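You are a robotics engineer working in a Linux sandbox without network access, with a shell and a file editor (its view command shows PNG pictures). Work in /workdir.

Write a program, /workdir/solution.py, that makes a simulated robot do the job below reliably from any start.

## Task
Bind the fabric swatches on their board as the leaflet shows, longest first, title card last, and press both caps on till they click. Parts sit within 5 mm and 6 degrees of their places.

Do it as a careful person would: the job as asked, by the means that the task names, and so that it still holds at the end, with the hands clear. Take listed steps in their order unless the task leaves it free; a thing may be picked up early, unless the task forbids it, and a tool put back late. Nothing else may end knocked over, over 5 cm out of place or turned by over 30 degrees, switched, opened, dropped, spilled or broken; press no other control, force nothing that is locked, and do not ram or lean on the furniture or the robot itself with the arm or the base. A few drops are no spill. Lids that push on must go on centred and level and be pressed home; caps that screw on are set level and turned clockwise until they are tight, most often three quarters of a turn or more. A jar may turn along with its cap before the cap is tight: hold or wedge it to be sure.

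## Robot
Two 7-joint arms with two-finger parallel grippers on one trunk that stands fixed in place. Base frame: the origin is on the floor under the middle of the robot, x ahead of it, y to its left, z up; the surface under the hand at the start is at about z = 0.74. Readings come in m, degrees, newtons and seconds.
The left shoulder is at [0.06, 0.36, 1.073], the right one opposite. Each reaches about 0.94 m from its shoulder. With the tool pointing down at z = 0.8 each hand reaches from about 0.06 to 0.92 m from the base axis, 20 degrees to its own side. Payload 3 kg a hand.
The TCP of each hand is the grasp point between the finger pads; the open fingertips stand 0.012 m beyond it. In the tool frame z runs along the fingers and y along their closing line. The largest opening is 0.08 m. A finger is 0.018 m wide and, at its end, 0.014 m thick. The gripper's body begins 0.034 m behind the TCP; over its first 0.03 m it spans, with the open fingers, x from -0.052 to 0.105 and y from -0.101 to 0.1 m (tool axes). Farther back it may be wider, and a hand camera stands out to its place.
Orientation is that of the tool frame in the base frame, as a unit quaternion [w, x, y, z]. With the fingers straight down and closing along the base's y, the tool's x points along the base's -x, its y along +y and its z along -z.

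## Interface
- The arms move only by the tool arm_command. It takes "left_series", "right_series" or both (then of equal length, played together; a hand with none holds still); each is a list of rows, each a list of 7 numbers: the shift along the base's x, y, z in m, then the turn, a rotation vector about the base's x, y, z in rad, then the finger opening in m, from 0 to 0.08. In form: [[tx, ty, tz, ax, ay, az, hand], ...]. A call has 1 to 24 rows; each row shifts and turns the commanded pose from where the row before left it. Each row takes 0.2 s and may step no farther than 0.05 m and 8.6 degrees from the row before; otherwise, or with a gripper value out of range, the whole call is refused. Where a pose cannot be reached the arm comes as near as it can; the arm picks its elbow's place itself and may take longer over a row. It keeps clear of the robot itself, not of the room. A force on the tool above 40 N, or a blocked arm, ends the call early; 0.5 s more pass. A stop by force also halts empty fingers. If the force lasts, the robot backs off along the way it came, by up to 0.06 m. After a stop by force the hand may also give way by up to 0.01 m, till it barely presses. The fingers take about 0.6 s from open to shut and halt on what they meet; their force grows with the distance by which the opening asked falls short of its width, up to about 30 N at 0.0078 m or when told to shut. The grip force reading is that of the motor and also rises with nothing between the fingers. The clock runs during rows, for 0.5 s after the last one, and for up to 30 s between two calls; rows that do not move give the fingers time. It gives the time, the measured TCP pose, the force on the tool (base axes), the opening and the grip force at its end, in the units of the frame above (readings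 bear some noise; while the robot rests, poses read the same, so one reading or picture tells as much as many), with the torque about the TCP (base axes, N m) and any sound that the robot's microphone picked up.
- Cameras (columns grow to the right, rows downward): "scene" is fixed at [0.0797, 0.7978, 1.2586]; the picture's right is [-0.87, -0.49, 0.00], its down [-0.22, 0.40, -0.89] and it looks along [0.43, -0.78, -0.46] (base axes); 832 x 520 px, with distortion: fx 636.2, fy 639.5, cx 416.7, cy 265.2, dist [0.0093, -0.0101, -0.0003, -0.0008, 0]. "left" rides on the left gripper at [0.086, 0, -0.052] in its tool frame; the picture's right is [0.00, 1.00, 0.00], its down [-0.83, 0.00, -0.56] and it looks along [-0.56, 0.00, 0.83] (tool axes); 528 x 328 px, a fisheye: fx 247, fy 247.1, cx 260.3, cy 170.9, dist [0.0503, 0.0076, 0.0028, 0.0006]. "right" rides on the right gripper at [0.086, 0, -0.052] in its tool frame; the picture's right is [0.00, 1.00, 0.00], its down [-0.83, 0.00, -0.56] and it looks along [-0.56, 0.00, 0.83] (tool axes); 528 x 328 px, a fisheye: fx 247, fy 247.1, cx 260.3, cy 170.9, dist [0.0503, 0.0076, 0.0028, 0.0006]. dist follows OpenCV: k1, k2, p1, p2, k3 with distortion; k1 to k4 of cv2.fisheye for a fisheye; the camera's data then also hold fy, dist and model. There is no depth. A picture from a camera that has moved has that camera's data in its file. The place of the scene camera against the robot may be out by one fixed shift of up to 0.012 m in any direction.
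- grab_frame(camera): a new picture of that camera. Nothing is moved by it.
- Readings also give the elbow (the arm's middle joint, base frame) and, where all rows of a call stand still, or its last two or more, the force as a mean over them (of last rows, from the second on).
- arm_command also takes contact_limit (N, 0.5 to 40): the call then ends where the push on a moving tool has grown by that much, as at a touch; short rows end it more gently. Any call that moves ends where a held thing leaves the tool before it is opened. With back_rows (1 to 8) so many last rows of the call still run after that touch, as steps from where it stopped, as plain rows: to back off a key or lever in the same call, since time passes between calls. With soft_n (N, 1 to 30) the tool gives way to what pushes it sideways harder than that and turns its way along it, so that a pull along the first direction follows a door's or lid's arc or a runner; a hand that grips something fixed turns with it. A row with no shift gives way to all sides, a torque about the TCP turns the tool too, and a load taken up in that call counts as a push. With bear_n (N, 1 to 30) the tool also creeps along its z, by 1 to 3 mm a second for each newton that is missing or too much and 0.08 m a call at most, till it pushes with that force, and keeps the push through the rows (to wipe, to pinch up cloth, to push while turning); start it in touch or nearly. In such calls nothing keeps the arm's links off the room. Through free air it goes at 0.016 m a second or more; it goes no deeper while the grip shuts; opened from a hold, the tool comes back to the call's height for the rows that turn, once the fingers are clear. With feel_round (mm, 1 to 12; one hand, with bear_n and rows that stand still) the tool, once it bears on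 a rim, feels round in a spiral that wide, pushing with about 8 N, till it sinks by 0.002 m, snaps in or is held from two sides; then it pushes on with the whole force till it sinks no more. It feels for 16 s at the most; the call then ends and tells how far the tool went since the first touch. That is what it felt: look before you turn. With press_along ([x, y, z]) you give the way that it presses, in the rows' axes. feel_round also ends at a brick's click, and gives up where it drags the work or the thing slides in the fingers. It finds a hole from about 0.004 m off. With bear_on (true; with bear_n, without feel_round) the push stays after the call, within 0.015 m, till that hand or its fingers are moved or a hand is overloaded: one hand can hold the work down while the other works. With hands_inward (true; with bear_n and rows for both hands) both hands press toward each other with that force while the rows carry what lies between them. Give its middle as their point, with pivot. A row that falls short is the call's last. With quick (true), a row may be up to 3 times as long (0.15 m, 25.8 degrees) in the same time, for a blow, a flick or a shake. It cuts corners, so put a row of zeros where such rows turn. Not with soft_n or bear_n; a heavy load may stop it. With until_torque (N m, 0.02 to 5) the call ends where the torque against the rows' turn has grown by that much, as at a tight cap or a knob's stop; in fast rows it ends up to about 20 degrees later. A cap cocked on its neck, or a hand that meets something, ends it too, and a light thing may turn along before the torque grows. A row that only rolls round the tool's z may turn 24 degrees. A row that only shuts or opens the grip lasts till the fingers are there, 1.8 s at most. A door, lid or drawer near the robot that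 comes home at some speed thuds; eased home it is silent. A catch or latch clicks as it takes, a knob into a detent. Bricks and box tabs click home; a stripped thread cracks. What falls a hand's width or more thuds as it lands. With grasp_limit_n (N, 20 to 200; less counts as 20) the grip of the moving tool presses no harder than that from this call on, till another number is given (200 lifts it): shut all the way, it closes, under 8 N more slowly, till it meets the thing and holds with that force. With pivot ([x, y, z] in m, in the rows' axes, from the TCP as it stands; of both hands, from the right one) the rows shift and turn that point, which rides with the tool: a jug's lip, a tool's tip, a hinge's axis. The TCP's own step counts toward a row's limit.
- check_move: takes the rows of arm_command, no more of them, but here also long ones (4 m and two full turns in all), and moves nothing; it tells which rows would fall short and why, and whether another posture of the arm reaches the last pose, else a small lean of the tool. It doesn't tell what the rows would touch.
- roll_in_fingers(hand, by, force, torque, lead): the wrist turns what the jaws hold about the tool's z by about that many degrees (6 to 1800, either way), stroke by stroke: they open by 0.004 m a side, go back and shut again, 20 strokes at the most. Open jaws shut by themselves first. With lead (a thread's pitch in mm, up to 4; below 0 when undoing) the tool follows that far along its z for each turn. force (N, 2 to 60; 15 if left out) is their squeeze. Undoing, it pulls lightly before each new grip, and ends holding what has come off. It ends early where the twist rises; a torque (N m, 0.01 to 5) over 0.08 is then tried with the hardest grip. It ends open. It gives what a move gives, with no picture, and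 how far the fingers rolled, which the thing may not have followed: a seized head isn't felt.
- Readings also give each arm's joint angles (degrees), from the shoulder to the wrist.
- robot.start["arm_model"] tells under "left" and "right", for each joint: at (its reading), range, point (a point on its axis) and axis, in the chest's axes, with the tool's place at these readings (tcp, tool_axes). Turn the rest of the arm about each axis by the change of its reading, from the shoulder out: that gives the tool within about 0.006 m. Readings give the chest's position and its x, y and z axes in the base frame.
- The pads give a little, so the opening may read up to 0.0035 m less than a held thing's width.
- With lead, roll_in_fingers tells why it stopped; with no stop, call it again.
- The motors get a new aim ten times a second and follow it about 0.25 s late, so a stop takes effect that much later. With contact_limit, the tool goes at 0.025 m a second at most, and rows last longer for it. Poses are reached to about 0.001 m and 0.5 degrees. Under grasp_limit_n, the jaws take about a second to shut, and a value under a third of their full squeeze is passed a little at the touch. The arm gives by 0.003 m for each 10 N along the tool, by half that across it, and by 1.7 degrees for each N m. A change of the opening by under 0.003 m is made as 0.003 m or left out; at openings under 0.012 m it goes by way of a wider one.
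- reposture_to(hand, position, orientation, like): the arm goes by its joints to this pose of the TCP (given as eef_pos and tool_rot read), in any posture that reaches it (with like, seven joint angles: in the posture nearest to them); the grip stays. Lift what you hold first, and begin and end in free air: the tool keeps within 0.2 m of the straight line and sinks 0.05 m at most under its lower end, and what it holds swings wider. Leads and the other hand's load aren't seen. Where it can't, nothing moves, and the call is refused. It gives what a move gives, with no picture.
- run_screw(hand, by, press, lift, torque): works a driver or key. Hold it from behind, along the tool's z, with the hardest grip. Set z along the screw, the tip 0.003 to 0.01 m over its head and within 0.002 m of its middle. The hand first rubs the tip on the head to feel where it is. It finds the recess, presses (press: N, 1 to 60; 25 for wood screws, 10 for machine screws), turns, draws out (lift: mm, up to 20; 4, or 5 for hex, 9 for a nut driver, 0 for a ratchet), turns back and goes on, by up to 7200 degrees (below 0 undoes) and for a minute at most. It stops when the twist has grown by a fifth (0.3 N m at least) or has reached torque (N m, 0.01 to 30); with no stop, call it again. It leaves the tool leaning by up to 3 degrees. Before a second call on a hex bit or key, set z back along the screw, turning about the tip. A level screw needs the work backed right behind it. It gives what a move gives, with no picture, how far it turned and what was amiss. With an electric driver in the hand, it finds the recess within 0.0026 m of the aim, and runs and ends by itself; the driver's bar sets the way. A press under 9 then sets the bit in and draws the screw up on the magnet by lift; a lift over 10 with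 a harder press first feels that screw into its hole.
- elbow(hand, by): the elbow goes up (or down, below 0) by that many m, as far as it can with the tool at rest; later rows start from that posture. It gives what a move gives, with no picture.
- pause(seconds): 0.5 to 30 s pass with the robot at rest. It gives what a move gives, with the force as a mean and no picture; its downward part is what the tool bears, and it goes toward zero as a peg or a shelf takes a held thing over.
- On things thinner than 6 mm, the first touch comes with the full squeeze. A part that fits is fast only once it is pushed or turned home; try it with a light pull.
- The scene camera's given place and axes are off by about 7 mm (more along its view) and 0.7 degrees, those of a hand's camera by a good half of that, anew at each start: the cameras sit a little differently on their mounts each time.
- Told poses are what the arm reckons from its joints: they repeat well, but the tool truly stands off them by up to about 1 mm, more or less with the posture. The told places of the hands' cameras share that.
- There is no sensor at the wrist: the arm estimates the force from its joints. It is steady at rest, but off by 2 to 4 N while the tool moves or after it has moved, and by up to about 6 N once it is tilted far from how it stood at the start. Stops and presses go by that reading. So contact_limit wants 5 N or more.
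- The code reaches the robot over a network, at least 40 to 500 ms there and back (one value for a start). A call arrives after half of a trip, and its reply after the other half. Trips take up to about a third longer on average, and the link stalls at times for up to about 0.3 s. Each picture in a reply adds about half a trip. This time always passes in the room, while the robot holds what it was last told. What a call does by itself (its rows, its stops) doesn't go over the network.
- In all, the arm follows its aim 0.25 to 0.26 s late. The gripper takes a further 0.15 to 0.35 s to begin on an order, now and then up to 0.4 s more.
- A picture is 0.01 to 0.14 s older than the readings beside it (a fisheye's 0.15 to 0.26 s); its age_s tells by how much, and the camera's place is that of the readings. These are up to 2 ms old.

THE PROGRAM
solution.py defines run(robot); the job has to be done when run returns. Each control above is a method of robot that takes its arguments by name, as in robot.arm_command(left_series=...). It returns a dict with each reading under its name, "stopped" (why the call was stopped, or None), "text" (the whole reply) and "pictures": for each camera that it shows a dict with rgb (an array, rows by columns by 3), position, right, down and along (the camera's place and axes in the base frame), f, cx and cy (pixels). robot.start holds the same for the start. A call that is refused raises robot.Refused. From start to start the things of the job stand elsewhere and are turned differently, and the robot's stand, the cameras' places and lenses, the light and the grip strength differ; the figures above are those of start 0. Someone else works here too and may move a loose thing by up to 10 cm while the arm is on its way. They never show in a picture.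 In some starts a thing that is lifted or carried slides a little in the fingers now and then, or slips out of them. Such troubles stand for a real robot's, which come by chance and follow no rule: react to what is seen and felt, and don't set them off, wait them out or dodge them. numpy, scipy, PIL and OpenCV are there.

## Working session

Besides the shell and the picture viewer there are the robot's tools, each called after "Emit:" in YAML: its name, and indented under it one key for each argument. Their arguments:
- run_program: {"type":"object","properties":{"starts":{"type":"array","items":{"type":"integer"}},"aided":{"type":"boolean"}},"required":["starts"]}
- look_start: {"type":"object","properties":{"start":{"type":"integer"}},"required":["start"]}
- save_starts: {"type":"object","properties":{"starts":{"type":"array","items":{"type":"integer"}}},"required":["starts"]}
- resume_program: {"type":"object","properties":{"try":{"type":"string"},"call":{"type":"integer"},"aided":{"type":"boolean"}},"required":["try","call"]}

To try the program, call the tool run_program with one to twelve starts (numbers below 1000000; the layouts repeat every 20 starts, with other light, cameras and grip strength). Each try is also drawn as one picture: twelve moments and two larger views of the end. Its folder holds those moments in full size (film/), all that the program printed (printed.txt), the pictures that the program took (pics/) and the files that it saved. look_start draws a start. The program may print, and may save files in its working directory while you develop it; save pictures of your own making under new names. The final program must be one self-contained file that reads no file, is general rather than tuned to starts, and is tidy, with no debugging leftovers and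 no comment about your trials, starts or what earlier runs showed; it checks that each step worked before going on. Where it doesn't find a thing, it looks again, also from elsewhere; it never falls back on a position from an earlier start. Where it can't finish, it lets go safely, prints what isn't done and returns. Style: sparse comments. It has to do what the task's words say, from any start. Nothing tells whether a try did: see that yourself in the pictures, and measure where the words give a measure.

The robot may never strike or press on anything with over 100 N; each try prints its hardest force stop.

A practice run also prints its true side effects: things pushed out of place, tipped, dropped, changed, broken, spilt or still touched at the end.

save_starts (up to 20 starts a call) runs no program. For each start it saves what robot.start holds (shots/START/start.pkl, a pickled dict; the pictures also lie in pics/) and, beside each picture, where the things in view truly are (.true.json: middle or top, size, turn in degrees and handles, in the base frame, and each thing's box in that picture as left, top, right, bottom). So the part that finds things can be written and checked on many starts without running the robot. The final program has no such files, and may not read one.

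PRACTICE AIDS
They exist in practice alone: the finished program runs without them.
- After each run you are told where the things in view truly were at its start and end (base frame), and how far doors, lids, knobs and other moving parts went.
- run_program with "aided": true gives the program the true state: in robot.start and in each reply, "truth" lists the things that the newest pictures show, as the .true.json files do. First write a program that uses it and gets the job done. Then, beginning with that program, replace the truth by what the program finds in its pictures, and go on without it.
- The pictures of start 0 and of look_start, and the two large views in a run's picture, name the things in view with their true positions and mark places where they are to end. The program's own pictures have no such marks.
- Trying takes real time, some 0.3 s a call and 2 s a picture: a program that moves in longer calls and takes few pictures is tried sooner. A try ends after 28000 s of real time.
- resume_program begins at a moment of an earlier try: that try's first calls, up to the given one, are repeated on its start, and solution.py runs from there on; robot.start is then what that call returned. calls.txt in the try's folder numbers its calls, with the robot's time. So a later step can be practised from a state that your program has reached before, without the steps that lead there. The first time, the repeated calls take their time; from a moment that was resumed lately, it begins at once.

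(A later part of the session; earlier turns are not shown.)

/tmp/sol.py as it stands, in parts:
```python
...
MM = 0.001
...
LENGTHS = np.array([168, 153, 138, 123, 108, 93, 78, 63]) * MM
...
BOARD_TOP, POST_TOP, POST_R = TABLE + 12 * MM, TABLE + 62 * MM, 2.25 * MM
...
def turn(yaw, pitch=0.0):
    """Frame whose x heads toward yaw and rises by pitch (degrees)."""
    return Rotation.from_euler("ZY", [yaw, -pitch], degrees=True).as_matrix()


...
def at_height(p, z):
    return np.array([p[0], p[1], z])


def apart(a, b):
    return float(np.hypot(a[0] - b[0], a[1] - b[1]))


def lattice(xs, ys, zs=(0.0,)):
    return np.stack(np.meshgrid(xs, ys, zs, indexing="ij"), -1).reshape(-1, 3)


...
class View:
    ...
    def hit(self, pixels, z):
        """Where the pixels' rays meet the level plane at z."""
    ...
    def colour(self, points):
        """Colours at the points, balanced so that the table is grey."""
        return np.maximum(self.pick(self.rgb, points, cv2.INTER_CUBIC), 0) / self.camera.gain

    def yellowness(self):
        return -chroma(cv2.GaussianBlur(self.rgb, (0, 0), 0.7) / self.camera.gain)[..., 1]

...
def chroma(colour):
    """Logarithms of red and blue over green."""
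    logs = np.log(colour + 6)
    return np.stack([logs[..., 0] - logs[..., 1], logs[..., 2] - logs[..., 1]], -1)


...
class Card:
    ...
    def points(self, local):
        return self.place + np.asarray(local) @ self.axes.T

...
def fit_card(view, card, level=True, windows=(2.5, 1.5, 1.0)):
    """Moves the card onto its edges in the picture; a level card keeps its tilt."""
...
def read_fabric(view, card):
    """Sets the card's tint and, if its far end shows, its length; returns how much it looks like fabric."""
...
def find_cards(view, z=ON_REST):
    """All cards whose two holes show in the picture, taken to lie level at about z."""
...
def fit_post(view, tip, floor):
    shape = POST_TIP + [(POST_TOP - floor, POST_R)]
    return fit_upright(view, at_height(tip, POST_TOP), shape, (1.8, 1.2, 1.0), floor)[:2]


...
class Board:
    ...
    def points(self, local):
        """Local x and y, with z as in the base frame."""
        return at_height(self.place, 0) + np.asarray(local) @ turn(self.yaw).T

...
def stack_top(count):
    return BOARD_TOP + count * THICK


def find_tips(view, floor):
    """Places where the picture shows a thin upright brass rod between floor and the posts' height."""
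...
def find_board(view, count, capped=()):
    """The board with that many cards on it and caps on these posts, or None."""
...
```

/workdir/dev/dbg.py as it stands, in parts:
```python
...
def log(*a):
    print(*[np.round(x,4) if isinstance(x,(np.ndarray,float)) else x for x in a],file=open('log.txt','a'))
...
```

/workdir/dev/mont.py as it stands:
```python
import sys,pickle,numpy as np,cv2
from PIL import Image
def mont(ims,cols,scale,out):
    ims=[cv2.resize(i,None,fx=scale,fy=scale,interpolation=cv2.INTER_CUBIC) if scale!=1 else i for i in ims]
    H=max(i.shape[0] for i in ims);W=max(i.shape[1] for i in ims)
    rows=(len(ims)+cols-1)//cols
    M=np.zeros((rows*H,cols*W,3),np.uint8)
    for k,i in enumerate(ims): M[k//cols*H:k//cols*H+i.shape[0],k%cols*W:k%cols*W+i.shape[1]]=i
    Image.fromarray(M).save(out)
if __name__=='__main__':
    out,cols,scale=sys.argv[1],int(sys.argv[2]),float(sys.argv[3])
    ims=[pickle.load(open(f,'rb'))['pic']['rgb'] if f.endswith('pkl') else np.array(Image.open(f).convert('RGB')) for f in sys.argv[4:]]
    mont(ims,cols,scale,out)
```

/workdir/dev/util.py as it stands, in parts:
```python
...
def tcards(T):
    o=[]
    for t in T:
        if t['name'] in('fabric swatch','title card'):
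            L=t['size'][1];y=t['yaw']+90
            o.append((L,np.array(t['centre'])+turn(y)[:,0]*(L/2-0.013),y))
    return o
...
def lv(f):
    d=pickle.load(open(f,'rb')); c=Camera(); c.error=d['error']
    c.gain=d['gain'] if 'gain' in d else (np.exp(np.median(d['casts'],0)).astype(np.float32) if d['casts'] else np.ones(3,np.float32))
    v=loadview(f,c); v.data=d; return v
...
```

View /tmp/m.png

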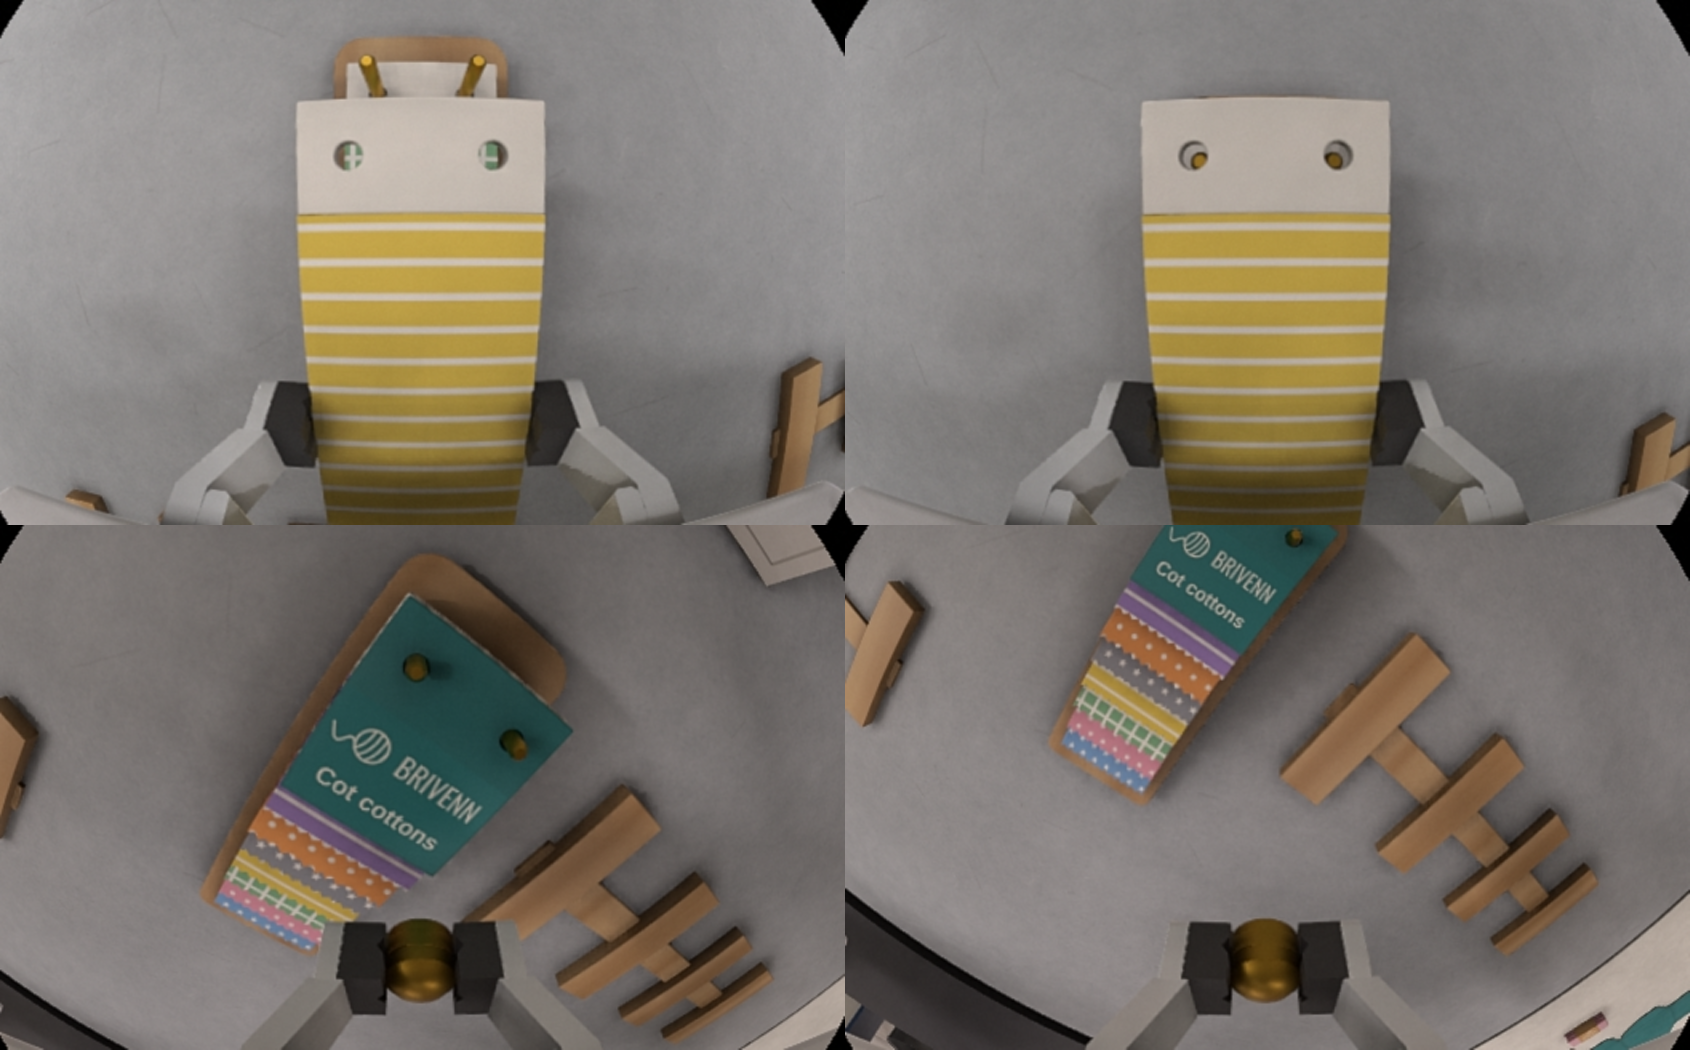

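```bash
cd /workdir; cat > /tmp/a.py <<'E'
import sys; sys.path.insert(0,'/workdir/dev')
from util import *
v=lv('/workdir/runs/014_start2/v075.pkl')
print([(t['name'],t['centre'],t['yaw']) for t in v.truth if 'board' in t['name'] or 'title' in t['name']])
print(find_tips(v,stack_top(8)))
y=v.yellowness()
for px in [(260,89),(321,137)]:
    print(np.round(y[px[1]-10:px[1]+11:2,px[0]-10:px[0]+11:2],1))
    print(v.hit(np.array(px,float),POST_TOP))
for tip in [v.hit(np.array(px,float),POST_TOP) for px in [(260,89),(323,140)]]:
    print(fit_post(v,tip,stack_top(8)))
E
python3 /tmp/a.py; grep -n "board (" runs/014_start2/log.txt | tail -n 12
```

```text
[('swatch board', [0.631, 0.066, 0.771], -88.0), ('title card', [0.68, 0.068, 0.789], -87.0)]
[(array([0.70048285, 0.05388769, 0.802     ]), 1.342147946357727)]
[[ 0.   0.   0.   0.   0.   0.1  0.   0.   0.   0.   0. ]
 [-0.   0.   0.1  0.2  0.3  0.4  0.3  0.1  0.   0.   0. ]
 [-0.   0.   0.2  0.5  0.7  0.7  0.7  0.5  0.2  0.   0. ]
 [ 0.   0.1  0.5  0.8  0.9  0.9  0.8  0.7  0.5  0.1  0. ]
 [ 0.   0.2  0.6  0.8  1.   1.   1.   0.8  0.6  0.2  0. ]
 [ 0.   0.3  0.6  1.   1.   1.   1.   1.   0.7  0.2  0. ]
 [ 0.   0.2  0.6  1.   1.1  1.1  1.1  0.9  0.6  0.2  0. ]
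 [ 0.   0.1  0.5  0.9  1.   1.1  1.   0.8  0.4  0.1  0. ]
 [ 0.   0.   0.2  0.6  0.8  0.9  0.8  0.5  0.1  0.   0. ]
 [ 0.   0.   0.1  0.2  0.3  0.4  0.3  0.1  0.   0.   0. ]
 [ 0.   0.   0.   0.   0.   0.   0.  -0.   0.   0.   0. ]]
[0.70018978 0.08659268 0.802     ]
[[ 0.   0.   0.   0.1  0.1  0.1  0.1  0.   0.   0.   0. ]
 [ 0.   0.   0.2  0.6  0.8  0.7  0.4  0.1  0.   0.   0. ]
 [ 0.   0.2  0.7  1.1  1.1  1.   0.8  0.4  0.   0.   0. ]
 [ 0.   0.4  1.   1.2  1.1  1.1  0.9  0.7  0.2  0.   0. ]
 [ 0.   0.5  0.9  1.1  1.2  1.1  1.1  0.8  0.4  0.1  0. ]
 [ 0.   0.2  0.7  0.9  1.2  1.1  1.1  1.   0.7  0.3  0. ]
 [ 0.   0.   0.4  0.7  1.1  1.   1.   1.1  0.8  0.4  0.1]
 [ 0.   0.   0.1  0.4  0.9  1.   1.2  1.3  0.9  0.4  0.1]
 [ 0.   0.   0.   0.1  0.6  1.   1.2  1.2  0.7  0.2  0. ]
 [ 0.   0.   0.   0.   0.2  0.5  0.7  0.7  0.3  0.1  0. ]
 [ 0.  -0.   0.   0.   0.   0.1  0.2  0.1  0.1  0.   0. ]]
[0.70130442 0.05683825 0.802     ]
(array([0.70018978, 0.08659268, 0.802     ]), 0.0)
(array([0.7004997 , 0.05384728, 0.802     ]), 13.0)
368:  board ([699.6, 70.1, 802.0], 3.0, 31.7, 0.9)
389:  board ([639.0, 30.6, 802.0], 88.5, 34.0, 0.4)
410:  board ([699.5, 70.1, 802.0], 2.4, 32.0, 0.7)
435:  board ([700.0, 69.9, 802.0], 2.5, 32.0, 0.9)
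456:  board ([639.0, 30.6, 802.0], 88.9, 34.0, 0.4)
477:  board ([699.6, 70.3, 802.0], 2.5, 31.7, 0.8)
498:  board ([639.2, 30.7, 802.0], 88.7, 34.0, 0.4)
519:  board ([699.9, 70.3, 802.0], 2.5, 31.5, 0.8)
540:  board ([638.9, 30.8, 802.0], 90.3, 33.5, 0.5)
561:  board ([699.8, 70.5, 802.0], 2.2, 31.8, 0.7)
586:  board ([699.9, 70.1, 802.0], 1.8, 32.2, 0.9)
607:  board ([639.2, 30.4, 802.0], 88.6, 34.2, 0.4)
```

```bash
cd /workdir; grep -n -B12 -A14 "left the" runs/014_start4/log.txt | cut -c1-250; grep -n -B14 -A6 "CARD_IS_HOME.*False" runs/014_start3/log.txt | cut -c1-200
```

```text
53-PLAN_CARD (0, 'right', ('pos', [-35.0, 0.0, 2.0], 'lean 20.0', 'roll -0.0', 'yaw 0.0'), 0.072, [793.3, -126.8, 756.0], -0.5, 0.0)
54-PARK ('left', {}, [-42, 9, 33, 135, -12, 33, -144])
55-  play r 8 {} -> [0.7579, -0.1267, 0.8303] hd -0.5 F [-0.2, 1.9, 0.7] T [-0.34, -0.04, 0.02] op 0.0721 0.0 t 62.5    [-3, 48, 24, 93, -49, 30, -128]
56-  look v016.pkl
57-  play r 3 {'contact_limit': 9} -> [0.7587, -0.1269, 0.786] hd -0.5 F [0.0, 0.0, 4.1] T [-0.07, 0.15, 0.14] op 0.0721 0.1 t 65.8    [-1, 53, 22, 91, -52, 27, -125]
58-  look v017.pkl
59-  play r 2 {'contact_limit': 9} -> [0.7586, -0.127, 0.7579] hd -0.6 F [-0.7, 0.6, 3.0] T [-0.08, 0.02, -0.06] op 0.0721 0.1 t 68.2    [0, 56, 20, 88, -52, 26, -125]
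60-  play r 4 {'grasp_limit_n': 20} -> [0.7583, -0.1266, 0.7581] hd -0.5 F [-0.6, 0.8, 2.3] T [-0.13, 0.03, -0.1] op 0.0553 20.7 t 70.8    [0, 56, 20, 88, -52, 26, -125]
61-  play r 4 {} -> [0.7577, -0.1263, 0.8397] hd -0.5 F [-0.6, -0.2, -0.3] T [0.01, 0.0, 0.02] op 0.0553 20.9 t 72.4    [-3, 47, 25, 94, -48, 31, -129]
62-PICK_CARD True
63-  look v018.pkl
64-REGARD ('pos', [-35.0, 0.3, 1.9], 'lean 20.0', 'roll 0.8', 'yaw -0.1')
65:  play r 10 {} -> [0.6176, 0.0496, 0.8292] hd 2.9 F [-0.2, 1.2, 2.8] T [-0.13, 0.14, -0.04] op 0.0508 0.0 t 75.5 stopped in row 10 (right hand): the held thing left the tool; the commanded pose is now the measured one   [15, 42, 24, 102, -55, 32, 
66-  look v019.pkl
67-REGARD ('pos', [-35.0, 0.3, 1.9], 'lean 20.0', 'roll 0.8', 'yaw -0.1')
68-  board ([683.7, 52.8, 802.0], 3.6, 32.1, 0.4)
69-  play r 2 {} -> [0.649, 0.0508, 0.8144] hd 3.5 F [-1.3, 1.7, 0.8] T [-0.18, -0.22, -0.01] op 0.0 33.1 t 77.6    [15, 48, 24, 95, -54, 33, -110]
70-  play r 1 {} -> [0.6488, 0.051, 0.8126] hd 3.5 F [-0.4, 0.7, 1.5] T [-0.08, -0.05, -0.01] op 0.0 33.1 t 78.6    [15, 48, 23, 95, -54, 33, -110]
71-  look v020.pkl
72-REGARD None
73-THREAD_CARD False
74-  play r 4 {} -> [0.6488, 0.0509, 0.8124] hd 3.5 F [-0.4, 0.7, 1.5] T [-0.08, -0.05, -0.01] op 0.0714 0.1 t 81.1    [15, 48, 23, 95, -54, 33, -110]
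75-  play r 21 {} -> [0.5794, -0.4397, 0.9204] hd -35.0 F [0.5, 0.9, -0.8] T [-0.12, -0.05, 0.04] op 0.0714 0.1 t 86.2    [-34, 8, 25, 135, -10, 33, -146]
76-PARK ('right', {}, [-34, 8, 25, 135, -10, 33, -146])
77-  play l 20 {} -> [0.6481, 0.0494, 0.8999] hd 180.1 F [0.0, -0.4, -0.4] T [0.15, 0.09, 0.05] op 0.0801 0.1 t 90.9    [13, 32, 17, 100, -12, 49, 35]
78-  look v021.pkl
79-PARK ('right', {}, [-34, 8, 25, 135, -10, 33, -146])
170-  play r 1 {} -> [0.6565, 0.0013, 0.8119] hd 14.5 F [0.2, -0.9, -0.3] T [0.36, 0.13, 0.03] op 0.0554 18.5 t 162.5    [4, 51, 32, 91, -35, 46, -144]
171-  play r 1 {} -> [0.6559, 0.0001, 0.8117] hd 14.5 F [0.3, 0.5, -1.0] T [0.19, 0.1, -0.01] op 0.0554 18.5 t 163.3    [4, 50, 32, 91, -35, 46, -144]
172-  play r 1 {} -> [0.6566, 0.0004, 0.8117] hd 14.5 F [-0.5, -0.5, 0.3] T [0.32, -0.02, 0.01] op 0.0554 18.9 t 164.2    [4, 51, 32, 91, -35, 46, -144]
173-  play r 1 {} -> [0.6567, 0.0002, 0.8127] hd 14.5 F [-0.4, 0.2, -0.5] T [0.22, -0.03, 0.01] op 0.0554 18.4 t 165.0    [4, 50, 32, 91, -35, 46, -144]
174-  look v041.pkl
175-REGARD ('pos', [-34.4, 0.7, 1.9], 'lean 2.0', 'roll -0.5', 'yaw 0.0')
176-  play r 8 {'contact_limit': 7} -> [0.6563, 0.0007, 0.7799] hd 14.5 F [-0.5, 0.5, 1.0] T [0.01, -0.02, 0.16] op 0.0554 18.9 t 167.5    [5, 54, 31, 90, -36, 44, -143]
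177-  look v042.pkl
178-REGARD ('pos', [-34.0, 0.4, 1.9], 'lean 2.0', 'roll -0.5', 'yaw 0.0')
179-  play r 4 {} -> [0.6563, 0.0007, 0.78] hd 14.5 F [-0.6, 0.5, 1.2] T [0.01, -0.02, 0.15] op 0.0683 0.1 t 169.4    [5, 54, 31, 90, -36, 44, -143]
180-THREAD_CARD True
181-  play r 3 {} -> [0.6565, 0.0005, 0.8301] hd 14.5 F [-0.3, -0.8, -0.2] T [0.19, -0.04, 0.05] op 0.0683 0.1 t 170.6    [3, 49, 33, 92, -34, 48, -144]
182-  look v043.pkl
183-  board ([689.9, 8.3, 802.0], 6.7, 32.6, 0.8)
184:CARD_IS_HOME False
185-  play r 4 {} -> [0.6565, 0.0006, 0.83] hd 14.5 F [-0.3, -0.7, -0.3] T [0.19, -0.04, 0.05] op 0.0723 0.1 t 172.3    [3, 49, 33, 92, -34, 48, -144]
186-  play r 18 {} -> [0.5791, -0.4404, 0.9201] hd -35.2 F [0.0, 0.9, -0.2] T [0.08, 0.01, 0.02] op 0.0723 0.1 t 176.6    [-36, 9, 28, 135, -11, 33, -145]
187-PARK ('right', {}, [-36, 9, 28, 135, -11, 33, -145])
188-  play l 20 {} -> [0.6561, 0.0002, 0.8995] hd 179.9 F [1.1, 0.4, 0.0] T [0.02, 0.07, 0.06] op 0.0677 0.1 t 181.2    [34, 37, -3, 91, 2, 52, 30]
189-  look v044.pkl
190-PARK ('right', {}, [-36, 9, 28, 135, -11, 33, -145])
```

```bash
cd /workdir; cat > /tmp/a.py <<'E'
import sys; sys.path.insert(0,'/workdir/dev')
from util import *
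ims=[]
for f in ['014_start4/v019','014_start4/v021','014_start3/v042','014_start3/v043']:
    v=lv(f'/workdir/runs/{f}.pkl'); ims.append(v.rgb.astype(np.uint8))
    print([(t['name'],t['centre'],t['yaw'],t['tilt']) for t in v.truth if apart(t['centre'],v.tcp)<0.09])
mont(ims,2,1.6,'/tmp/m.png')
E
python3 /tmp/a.py; grep -n "PLAN_CARD\|REGARD" runs/014_start3/log.txt | sed -n 14,24p
```

```text
[('swatch board', [0.615, 0.049, 0.771], -87.0, 0), ('fabric swatch', [0.58, 0.048, 0.754], -87.0, 0)]
[('swatch board', [0.615, 0.049, 0.771], -87.0, 0), ('fabric swatch', [0.58, 0.048, 0.754], -87.0, 0)]
[('swatch board', [0.624, -0.007, 0.771], -76.0, 0), ('fabric swatch', [0.621, -0.008, 0.754], -76.0, 0), ('fabric swatch', [0.628, -0.006, 0.759], -76.0, 0), ('fabric swatch', [0.635, -0.004, 0.764], -76.0, 0), ('fabric swatch', [0.642, -0.003, 0.775], -76.0, 1)]
[('swatch board', [0.624, -0.007, 0.771], -76.0, 0), ('fabric swatch', [0.621, -0.008, 0.754], -76.0, 0), ('fabric swatch', [0.628, -0.006, 0.759], -76.0, 0), ('fabric swatch', [0.635, -0.004, 0.764], -76.0, 0), ('fabric swatch', [0.642, -0.003, 0.769], -76.0, 0)]
138:REGARD ('pos', [-34.9, -0.2, 1.0], 'lean 19.9', 'roll 0.8', 'yaw -0.4')
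141:REGARD ('pos', [-35.0, -0.1, 0.5], 'lean 20.4', 'roll 1.1', 'yaw -0.4')
148:PLAN_CARD (3, 'right', ('pos', [-35.0, 0.0, 2.3], 'lean 4.0', 'roll -0.0', 'yaw 0.0'), 0.072, [689.1, -388.3, 756.0], 1.4, 0.0)
160:REGARD ('pos', [-34.4, 0.7, 1.6], 'lean 1.9', 'roll -0.4', 'yaw 0.1')
163:REGARD ('pos', [-34.4, 0.6, 1.9], 'lean 1.9', 'roll -0.5', 'yaw 0.1')
175:REGARD ('pos', [-34.4, 0.7, 1.9], 'lean 2.0', 'roll -0.5', 'yaw 0.0')
178:REGARD ('pos', [-34.0, 0.4, 1.9], 'lean 2.0', 'roll -0.5', 'yaw 0.0')
```

View /tmp/m.png

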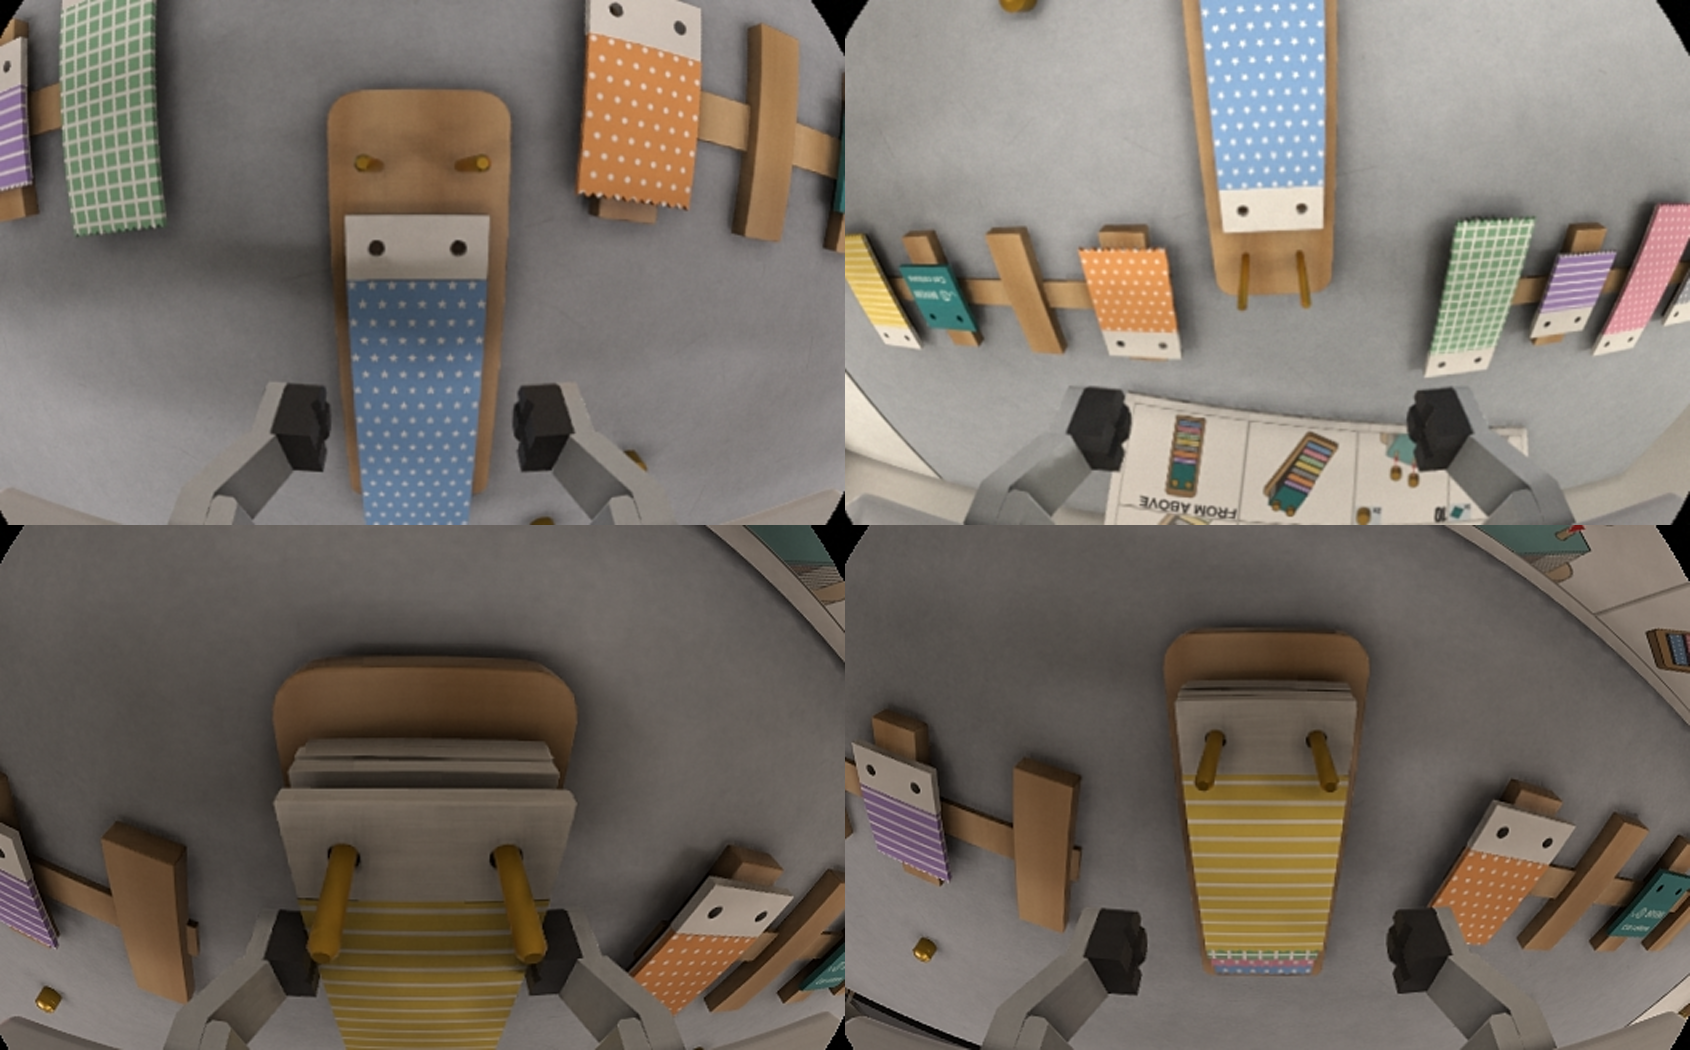

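```bash
cd /workdir; cat > /tmp/a.py <<'E'
import sys; sys.path.insert(0,'/workdir/dev')
from util import *
for n in (1,2,3,9,10,11,16,17,19,20,21,22,23,24,25):
    v=lv(f'/workdir/runs/014_start4/v{n:03d}.pkl')
    print(n,v.data['cam'],[(np.round(c.place*1000).tolist(),np.round(c.tint,2).tolist(),round(c.support,2),c.length) for c in find_cards(v) if c.tint[1]>0.15 and c.tint[0]<0])
v=lv('/workdir/runs/014_start3/v043.pkl')
b=find_board(v,4); home=at_height(b.place,stack_top(4))
for lev in (True,False):
    c=fit_card(v,Card(home,turn(b.yaw),LENGTHS[3]),level=lev); print((c.place-home)*1000,c.tilt,c.support)
E
python3 /tmp/a.py; sed -n 77,200p runs/014_start4/log.txt | grep -v "PARK\|look" | cut -c1-100 | head -12; cat runs/014_start4/printed.txt
```

```text
1 left []
2 left []
3 left []
9 right []
10 right [([790.0, -127.0, 757.0], [-0.1599999964237213, 0.17000000178813934], 0.99, 0.169)]
11 right [([792.0, -126.0, 754.0], [-0.17000000178813934, 0.17000000178813934], 1.0, 0.17)]
16 right [([794.0, -127.0, 756.0], [-0.20000000298023224, 0.18000000715255737], 1.0, None)]
17 right [([793.0, -127.0, 756.0], [-0.1899999976158142, 0.1599999964237213], 0.98, None)]
19 right []
20 right []
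21 left []
22 left []
23 right []
24 right []
25 left []
[-0.18949394  0.83197593  0.53035957] 8.537736462515939e-07 0.8646362098138749
[-0.09120787  0.68903748  0.93824337] 6.116307556646415 0.6869712351945856
  play l 20 {} -> [0.6481, 0.0494, 0.8999] hd 180.1 F [0.0, -0.4, -0.4] T [0.15, 0.09, 0.05] op 0.08
  play l 5 {} -> [0.5698, 0.122, 0.9] hd 179.9 F [0.8, -1.1, 0.1] T [0.15, 0.13, -0.06] op 0.0801 0.
  play l 22 {} -> [0.5791, 0.4395, 0.92] hd 34.9 F [-0.1, -1.5, -1.4] T [0.37, 0.17, 0.14] op 0.0801
  play r 20 {} -> [0.5683, -0.0196, 0.8991] hd -179.8 F [0.7, -1.0, -0.2] T [0.1, 0.02, 0.02] op 0.0
  play r 6 {} -> [0.7082, -0.0191, 0.9] hd -180.1 F [-0.5, 0.0, -1.9] T [-0.04, -0.14, 0.07] op 0.07
  play r 22 {} -> [0.5814, -0.4416, 0.92] hd -34.9 F [-1.3, 3.0, 0.8] T [-0.25, -0.12, 0.08] op 0.07
  play l 20 {} -> [0.7083, 0.1196, 0.8988] hd 180.0 F [0.4, -0.1, 0.6] T [0.05, 0.12, 0.34] op 0.080
  play l 3 {} -> [0.6997, 0.08, 0.9006] hd 179.9 F [1.6, -0.7, 0.9] T [-0.06, 0.46, 0.18] op 0.0801 
  play l 5 {} -> [0.5698, 0.0809, 0.8997] hd 179.9 F [0.3, -0.6, 0.4] T [0.05, 0.1, 0.04] op 0.0801 
  play l 22 {} -> [0.5793, 0.4397, 0.9203] hd 34.9 F [0.2, 0.1, -0.3] T [-0.05, -0.07, 0.26] op 0.08
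  play r 20 {} -> [0.6993, -0.0796, 0.899] hd -179.9 F [-2.3, -0.5, 0.3] T [0.04, -0.3, 0.05] op 0.0
  play r 5 {} -> [0.5697, -0.0805, 0.8999] hd -180.0 F [-1.4, 0.7, 1.0] T [-0.08, -0.24, 0.09] op 0.
Not done: card 1 was not found again; 0 cards and 0 caps are on.
```

```bash
cd /workdir; cat > /tmp/a.py <<'E'
import sys; sys.path.insert(0,'/workdir/dev')
from util import *
for n in (19,20,21):
    v=lv(f'/workdir/runs/014_start4/v{n:03d}.pkl')
    t=[c for c in tcards(v.truth) if c[0]>0.16][0]
    print(n,t)
    for side in (0,180):
      c=Card(at_height(t[1],0.757),turn(t[2]+side)); fit_card(v,c); print('  ',np.round(c.place*1000,1),c.yaw,c.support,read_fabric(v,c),c.tint,c.length)
    plain = lattice(np.array([-9, -6.5, 6.5, 9]) * MM, np.linspace(-23, 23, 12) * MM)
    header=v.colour(c.points(plain)); print(np.log(header[:, 1] + 10).std(),chroma(header).std(0),chroma(header.mean(0)))
E
python3 /tmp/a.py
```

```text
19 (0.168, array([0.6509027 , 0.05171585, 0.754     ]), 3.0)
   [652.   52.2 756.6] 2.9611352076110573 0.9575757575757576 1.0 [-0.19480371  0.16750816] None
   [652.   52.1 755.9] -176.864606546742 0.9198664440734557 0.9004364609718323 [ 0.2572547 -0.4345688] 0.074
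0.11146004 [0.00811045 0.01615473] [ 0.04525137 -0.07736063]
20 (0.168, array([0.6509027 , 0.05171585, 0.754     ]), 3.0)
   [651.8  52.3 756.8] 3.139160948349024 1.0 0.0 [0. 0.] None
   [651.7  52.3 756.4] -176.7709263079691 0.9131886477462436 0.9385302662849426 [ 0.2870106 -0.5389953] 0.074
0.04458277 [0.00502707 0.00692869] [ 0.05497837 -0.09941626]
21 (0.168, array([0.6509027 , 0.05171585, 0.754     ]), 3.0)
   [652.   53.5 756. ] 2.9551586976324646 1.0 1.0 [-0.18811324  0.1810569 ] None
   [652.   53.5 755.9] -176.88065013794176 0.8868686868686869 0.9989239573478699 [ 0.2767799  -0.46733698] 0.082
0.010578035 [0.00403579 0.00364697] [ 0.03260708 -0.0506916 ]
```

```bash
cd /workdir; cat > /tmp/a.py <<'E'
import sys; sys.path.insert(0,'/workdir/dev')
from util import *
from collections import defaultdict
np.set_printoptions(precision=2,suppress=True)
for s in (0,2,3,4):
  D=defaultdict(list)
  for f in sorted(glob.glob(f'/workdir/runs/014_start{s}/v*.pkl'))[:40]:
    v=lv(f)
    if not v.truth or not np.any(v.camera.error): continue
    for c in find_cards(v):
        t=min(tcards(v.truth),key=lambda t:apart(t[1],c.place))
        if apart(t[1],c.place)<0.02: D[round(t[0]*1000)].append(c.tint)
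  print(s,*[(k,np.mean(D[k],0),np.abs(D[k]-np.mean(D[k],0)).max().round(2)) for k in sorted(D)],sep='\n  ')
E
python3 /tmp/a.py | sed 's/array//; s/dtype=float32//; s/np.float32//'
```

```text
0
  (63, ([-0.4 , -0.01], ), (0.04))
  (78, ([0.14, 0.22], ), (0.01))
  (93, ([ 0.35, -0.45], ), (0.0))
  (108, ([0.01, 0.02], ), (0.0))
  (123, ([ 0.13, -0.58], ), (0.03))
  (138, ([-0.1 , -0.16], ), (0.02))
  (153, ([0.37, 0.06], ), (0.01))
  (168, ([-0.2 ,  0.17], ), (0.01))
2
  (63, ([-0.41, -0.02], ), (0.03))
  (78, ([0.16, 0.25], ), (0.02))
  (93, ([ 0.39, -0.45], ), (0.01))
  (108, ([0.01, 0.01], ), (0.0))
  (123, ([ 0.14, -0.57], ), (0.03))
  (138, ([-0.12, -0.15], ), (0.02))
  (153, ([0.37, 0.07], ), (0.01))
  (168, ([-0.19,  0.18], ), (0.01))
3
  (63, ([-0.42, -0.01], ), (0.03))
  (78, ([0.15, 0.23], ), (0.02))
  (93, ([ 0.37, -0.45], ), (0.04))
  (108, ([0.01, 0.02], ), (0.0))
  (123, ([ 0.14, -0.6 ], ), (0.04))
  (138, ([-0.11, -0.16], ), (0.02))
  (153, ([0.37, 0.06], ), (0.02))
  (168, ([-0.2 ,  0.18], ), (0.01))
4
  (63, ([-0.54, -0.01], ), (0.11))
  (78, ([0.14, 0.22], ), (0.01))
  (93, ([ 0.35, -0.45], ), (0.02))
  (108, ([0.01, 0.01], ), (0.0))
  (123, ([ 0.12, -0.53], ), (0.04))
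  (138, ([-0.11, -0.14], ), (0.01))
  (153, ([0.33, 0.07], ), (0.01))
  (168, ([-0.04, -0.07], ), (0.47))
```

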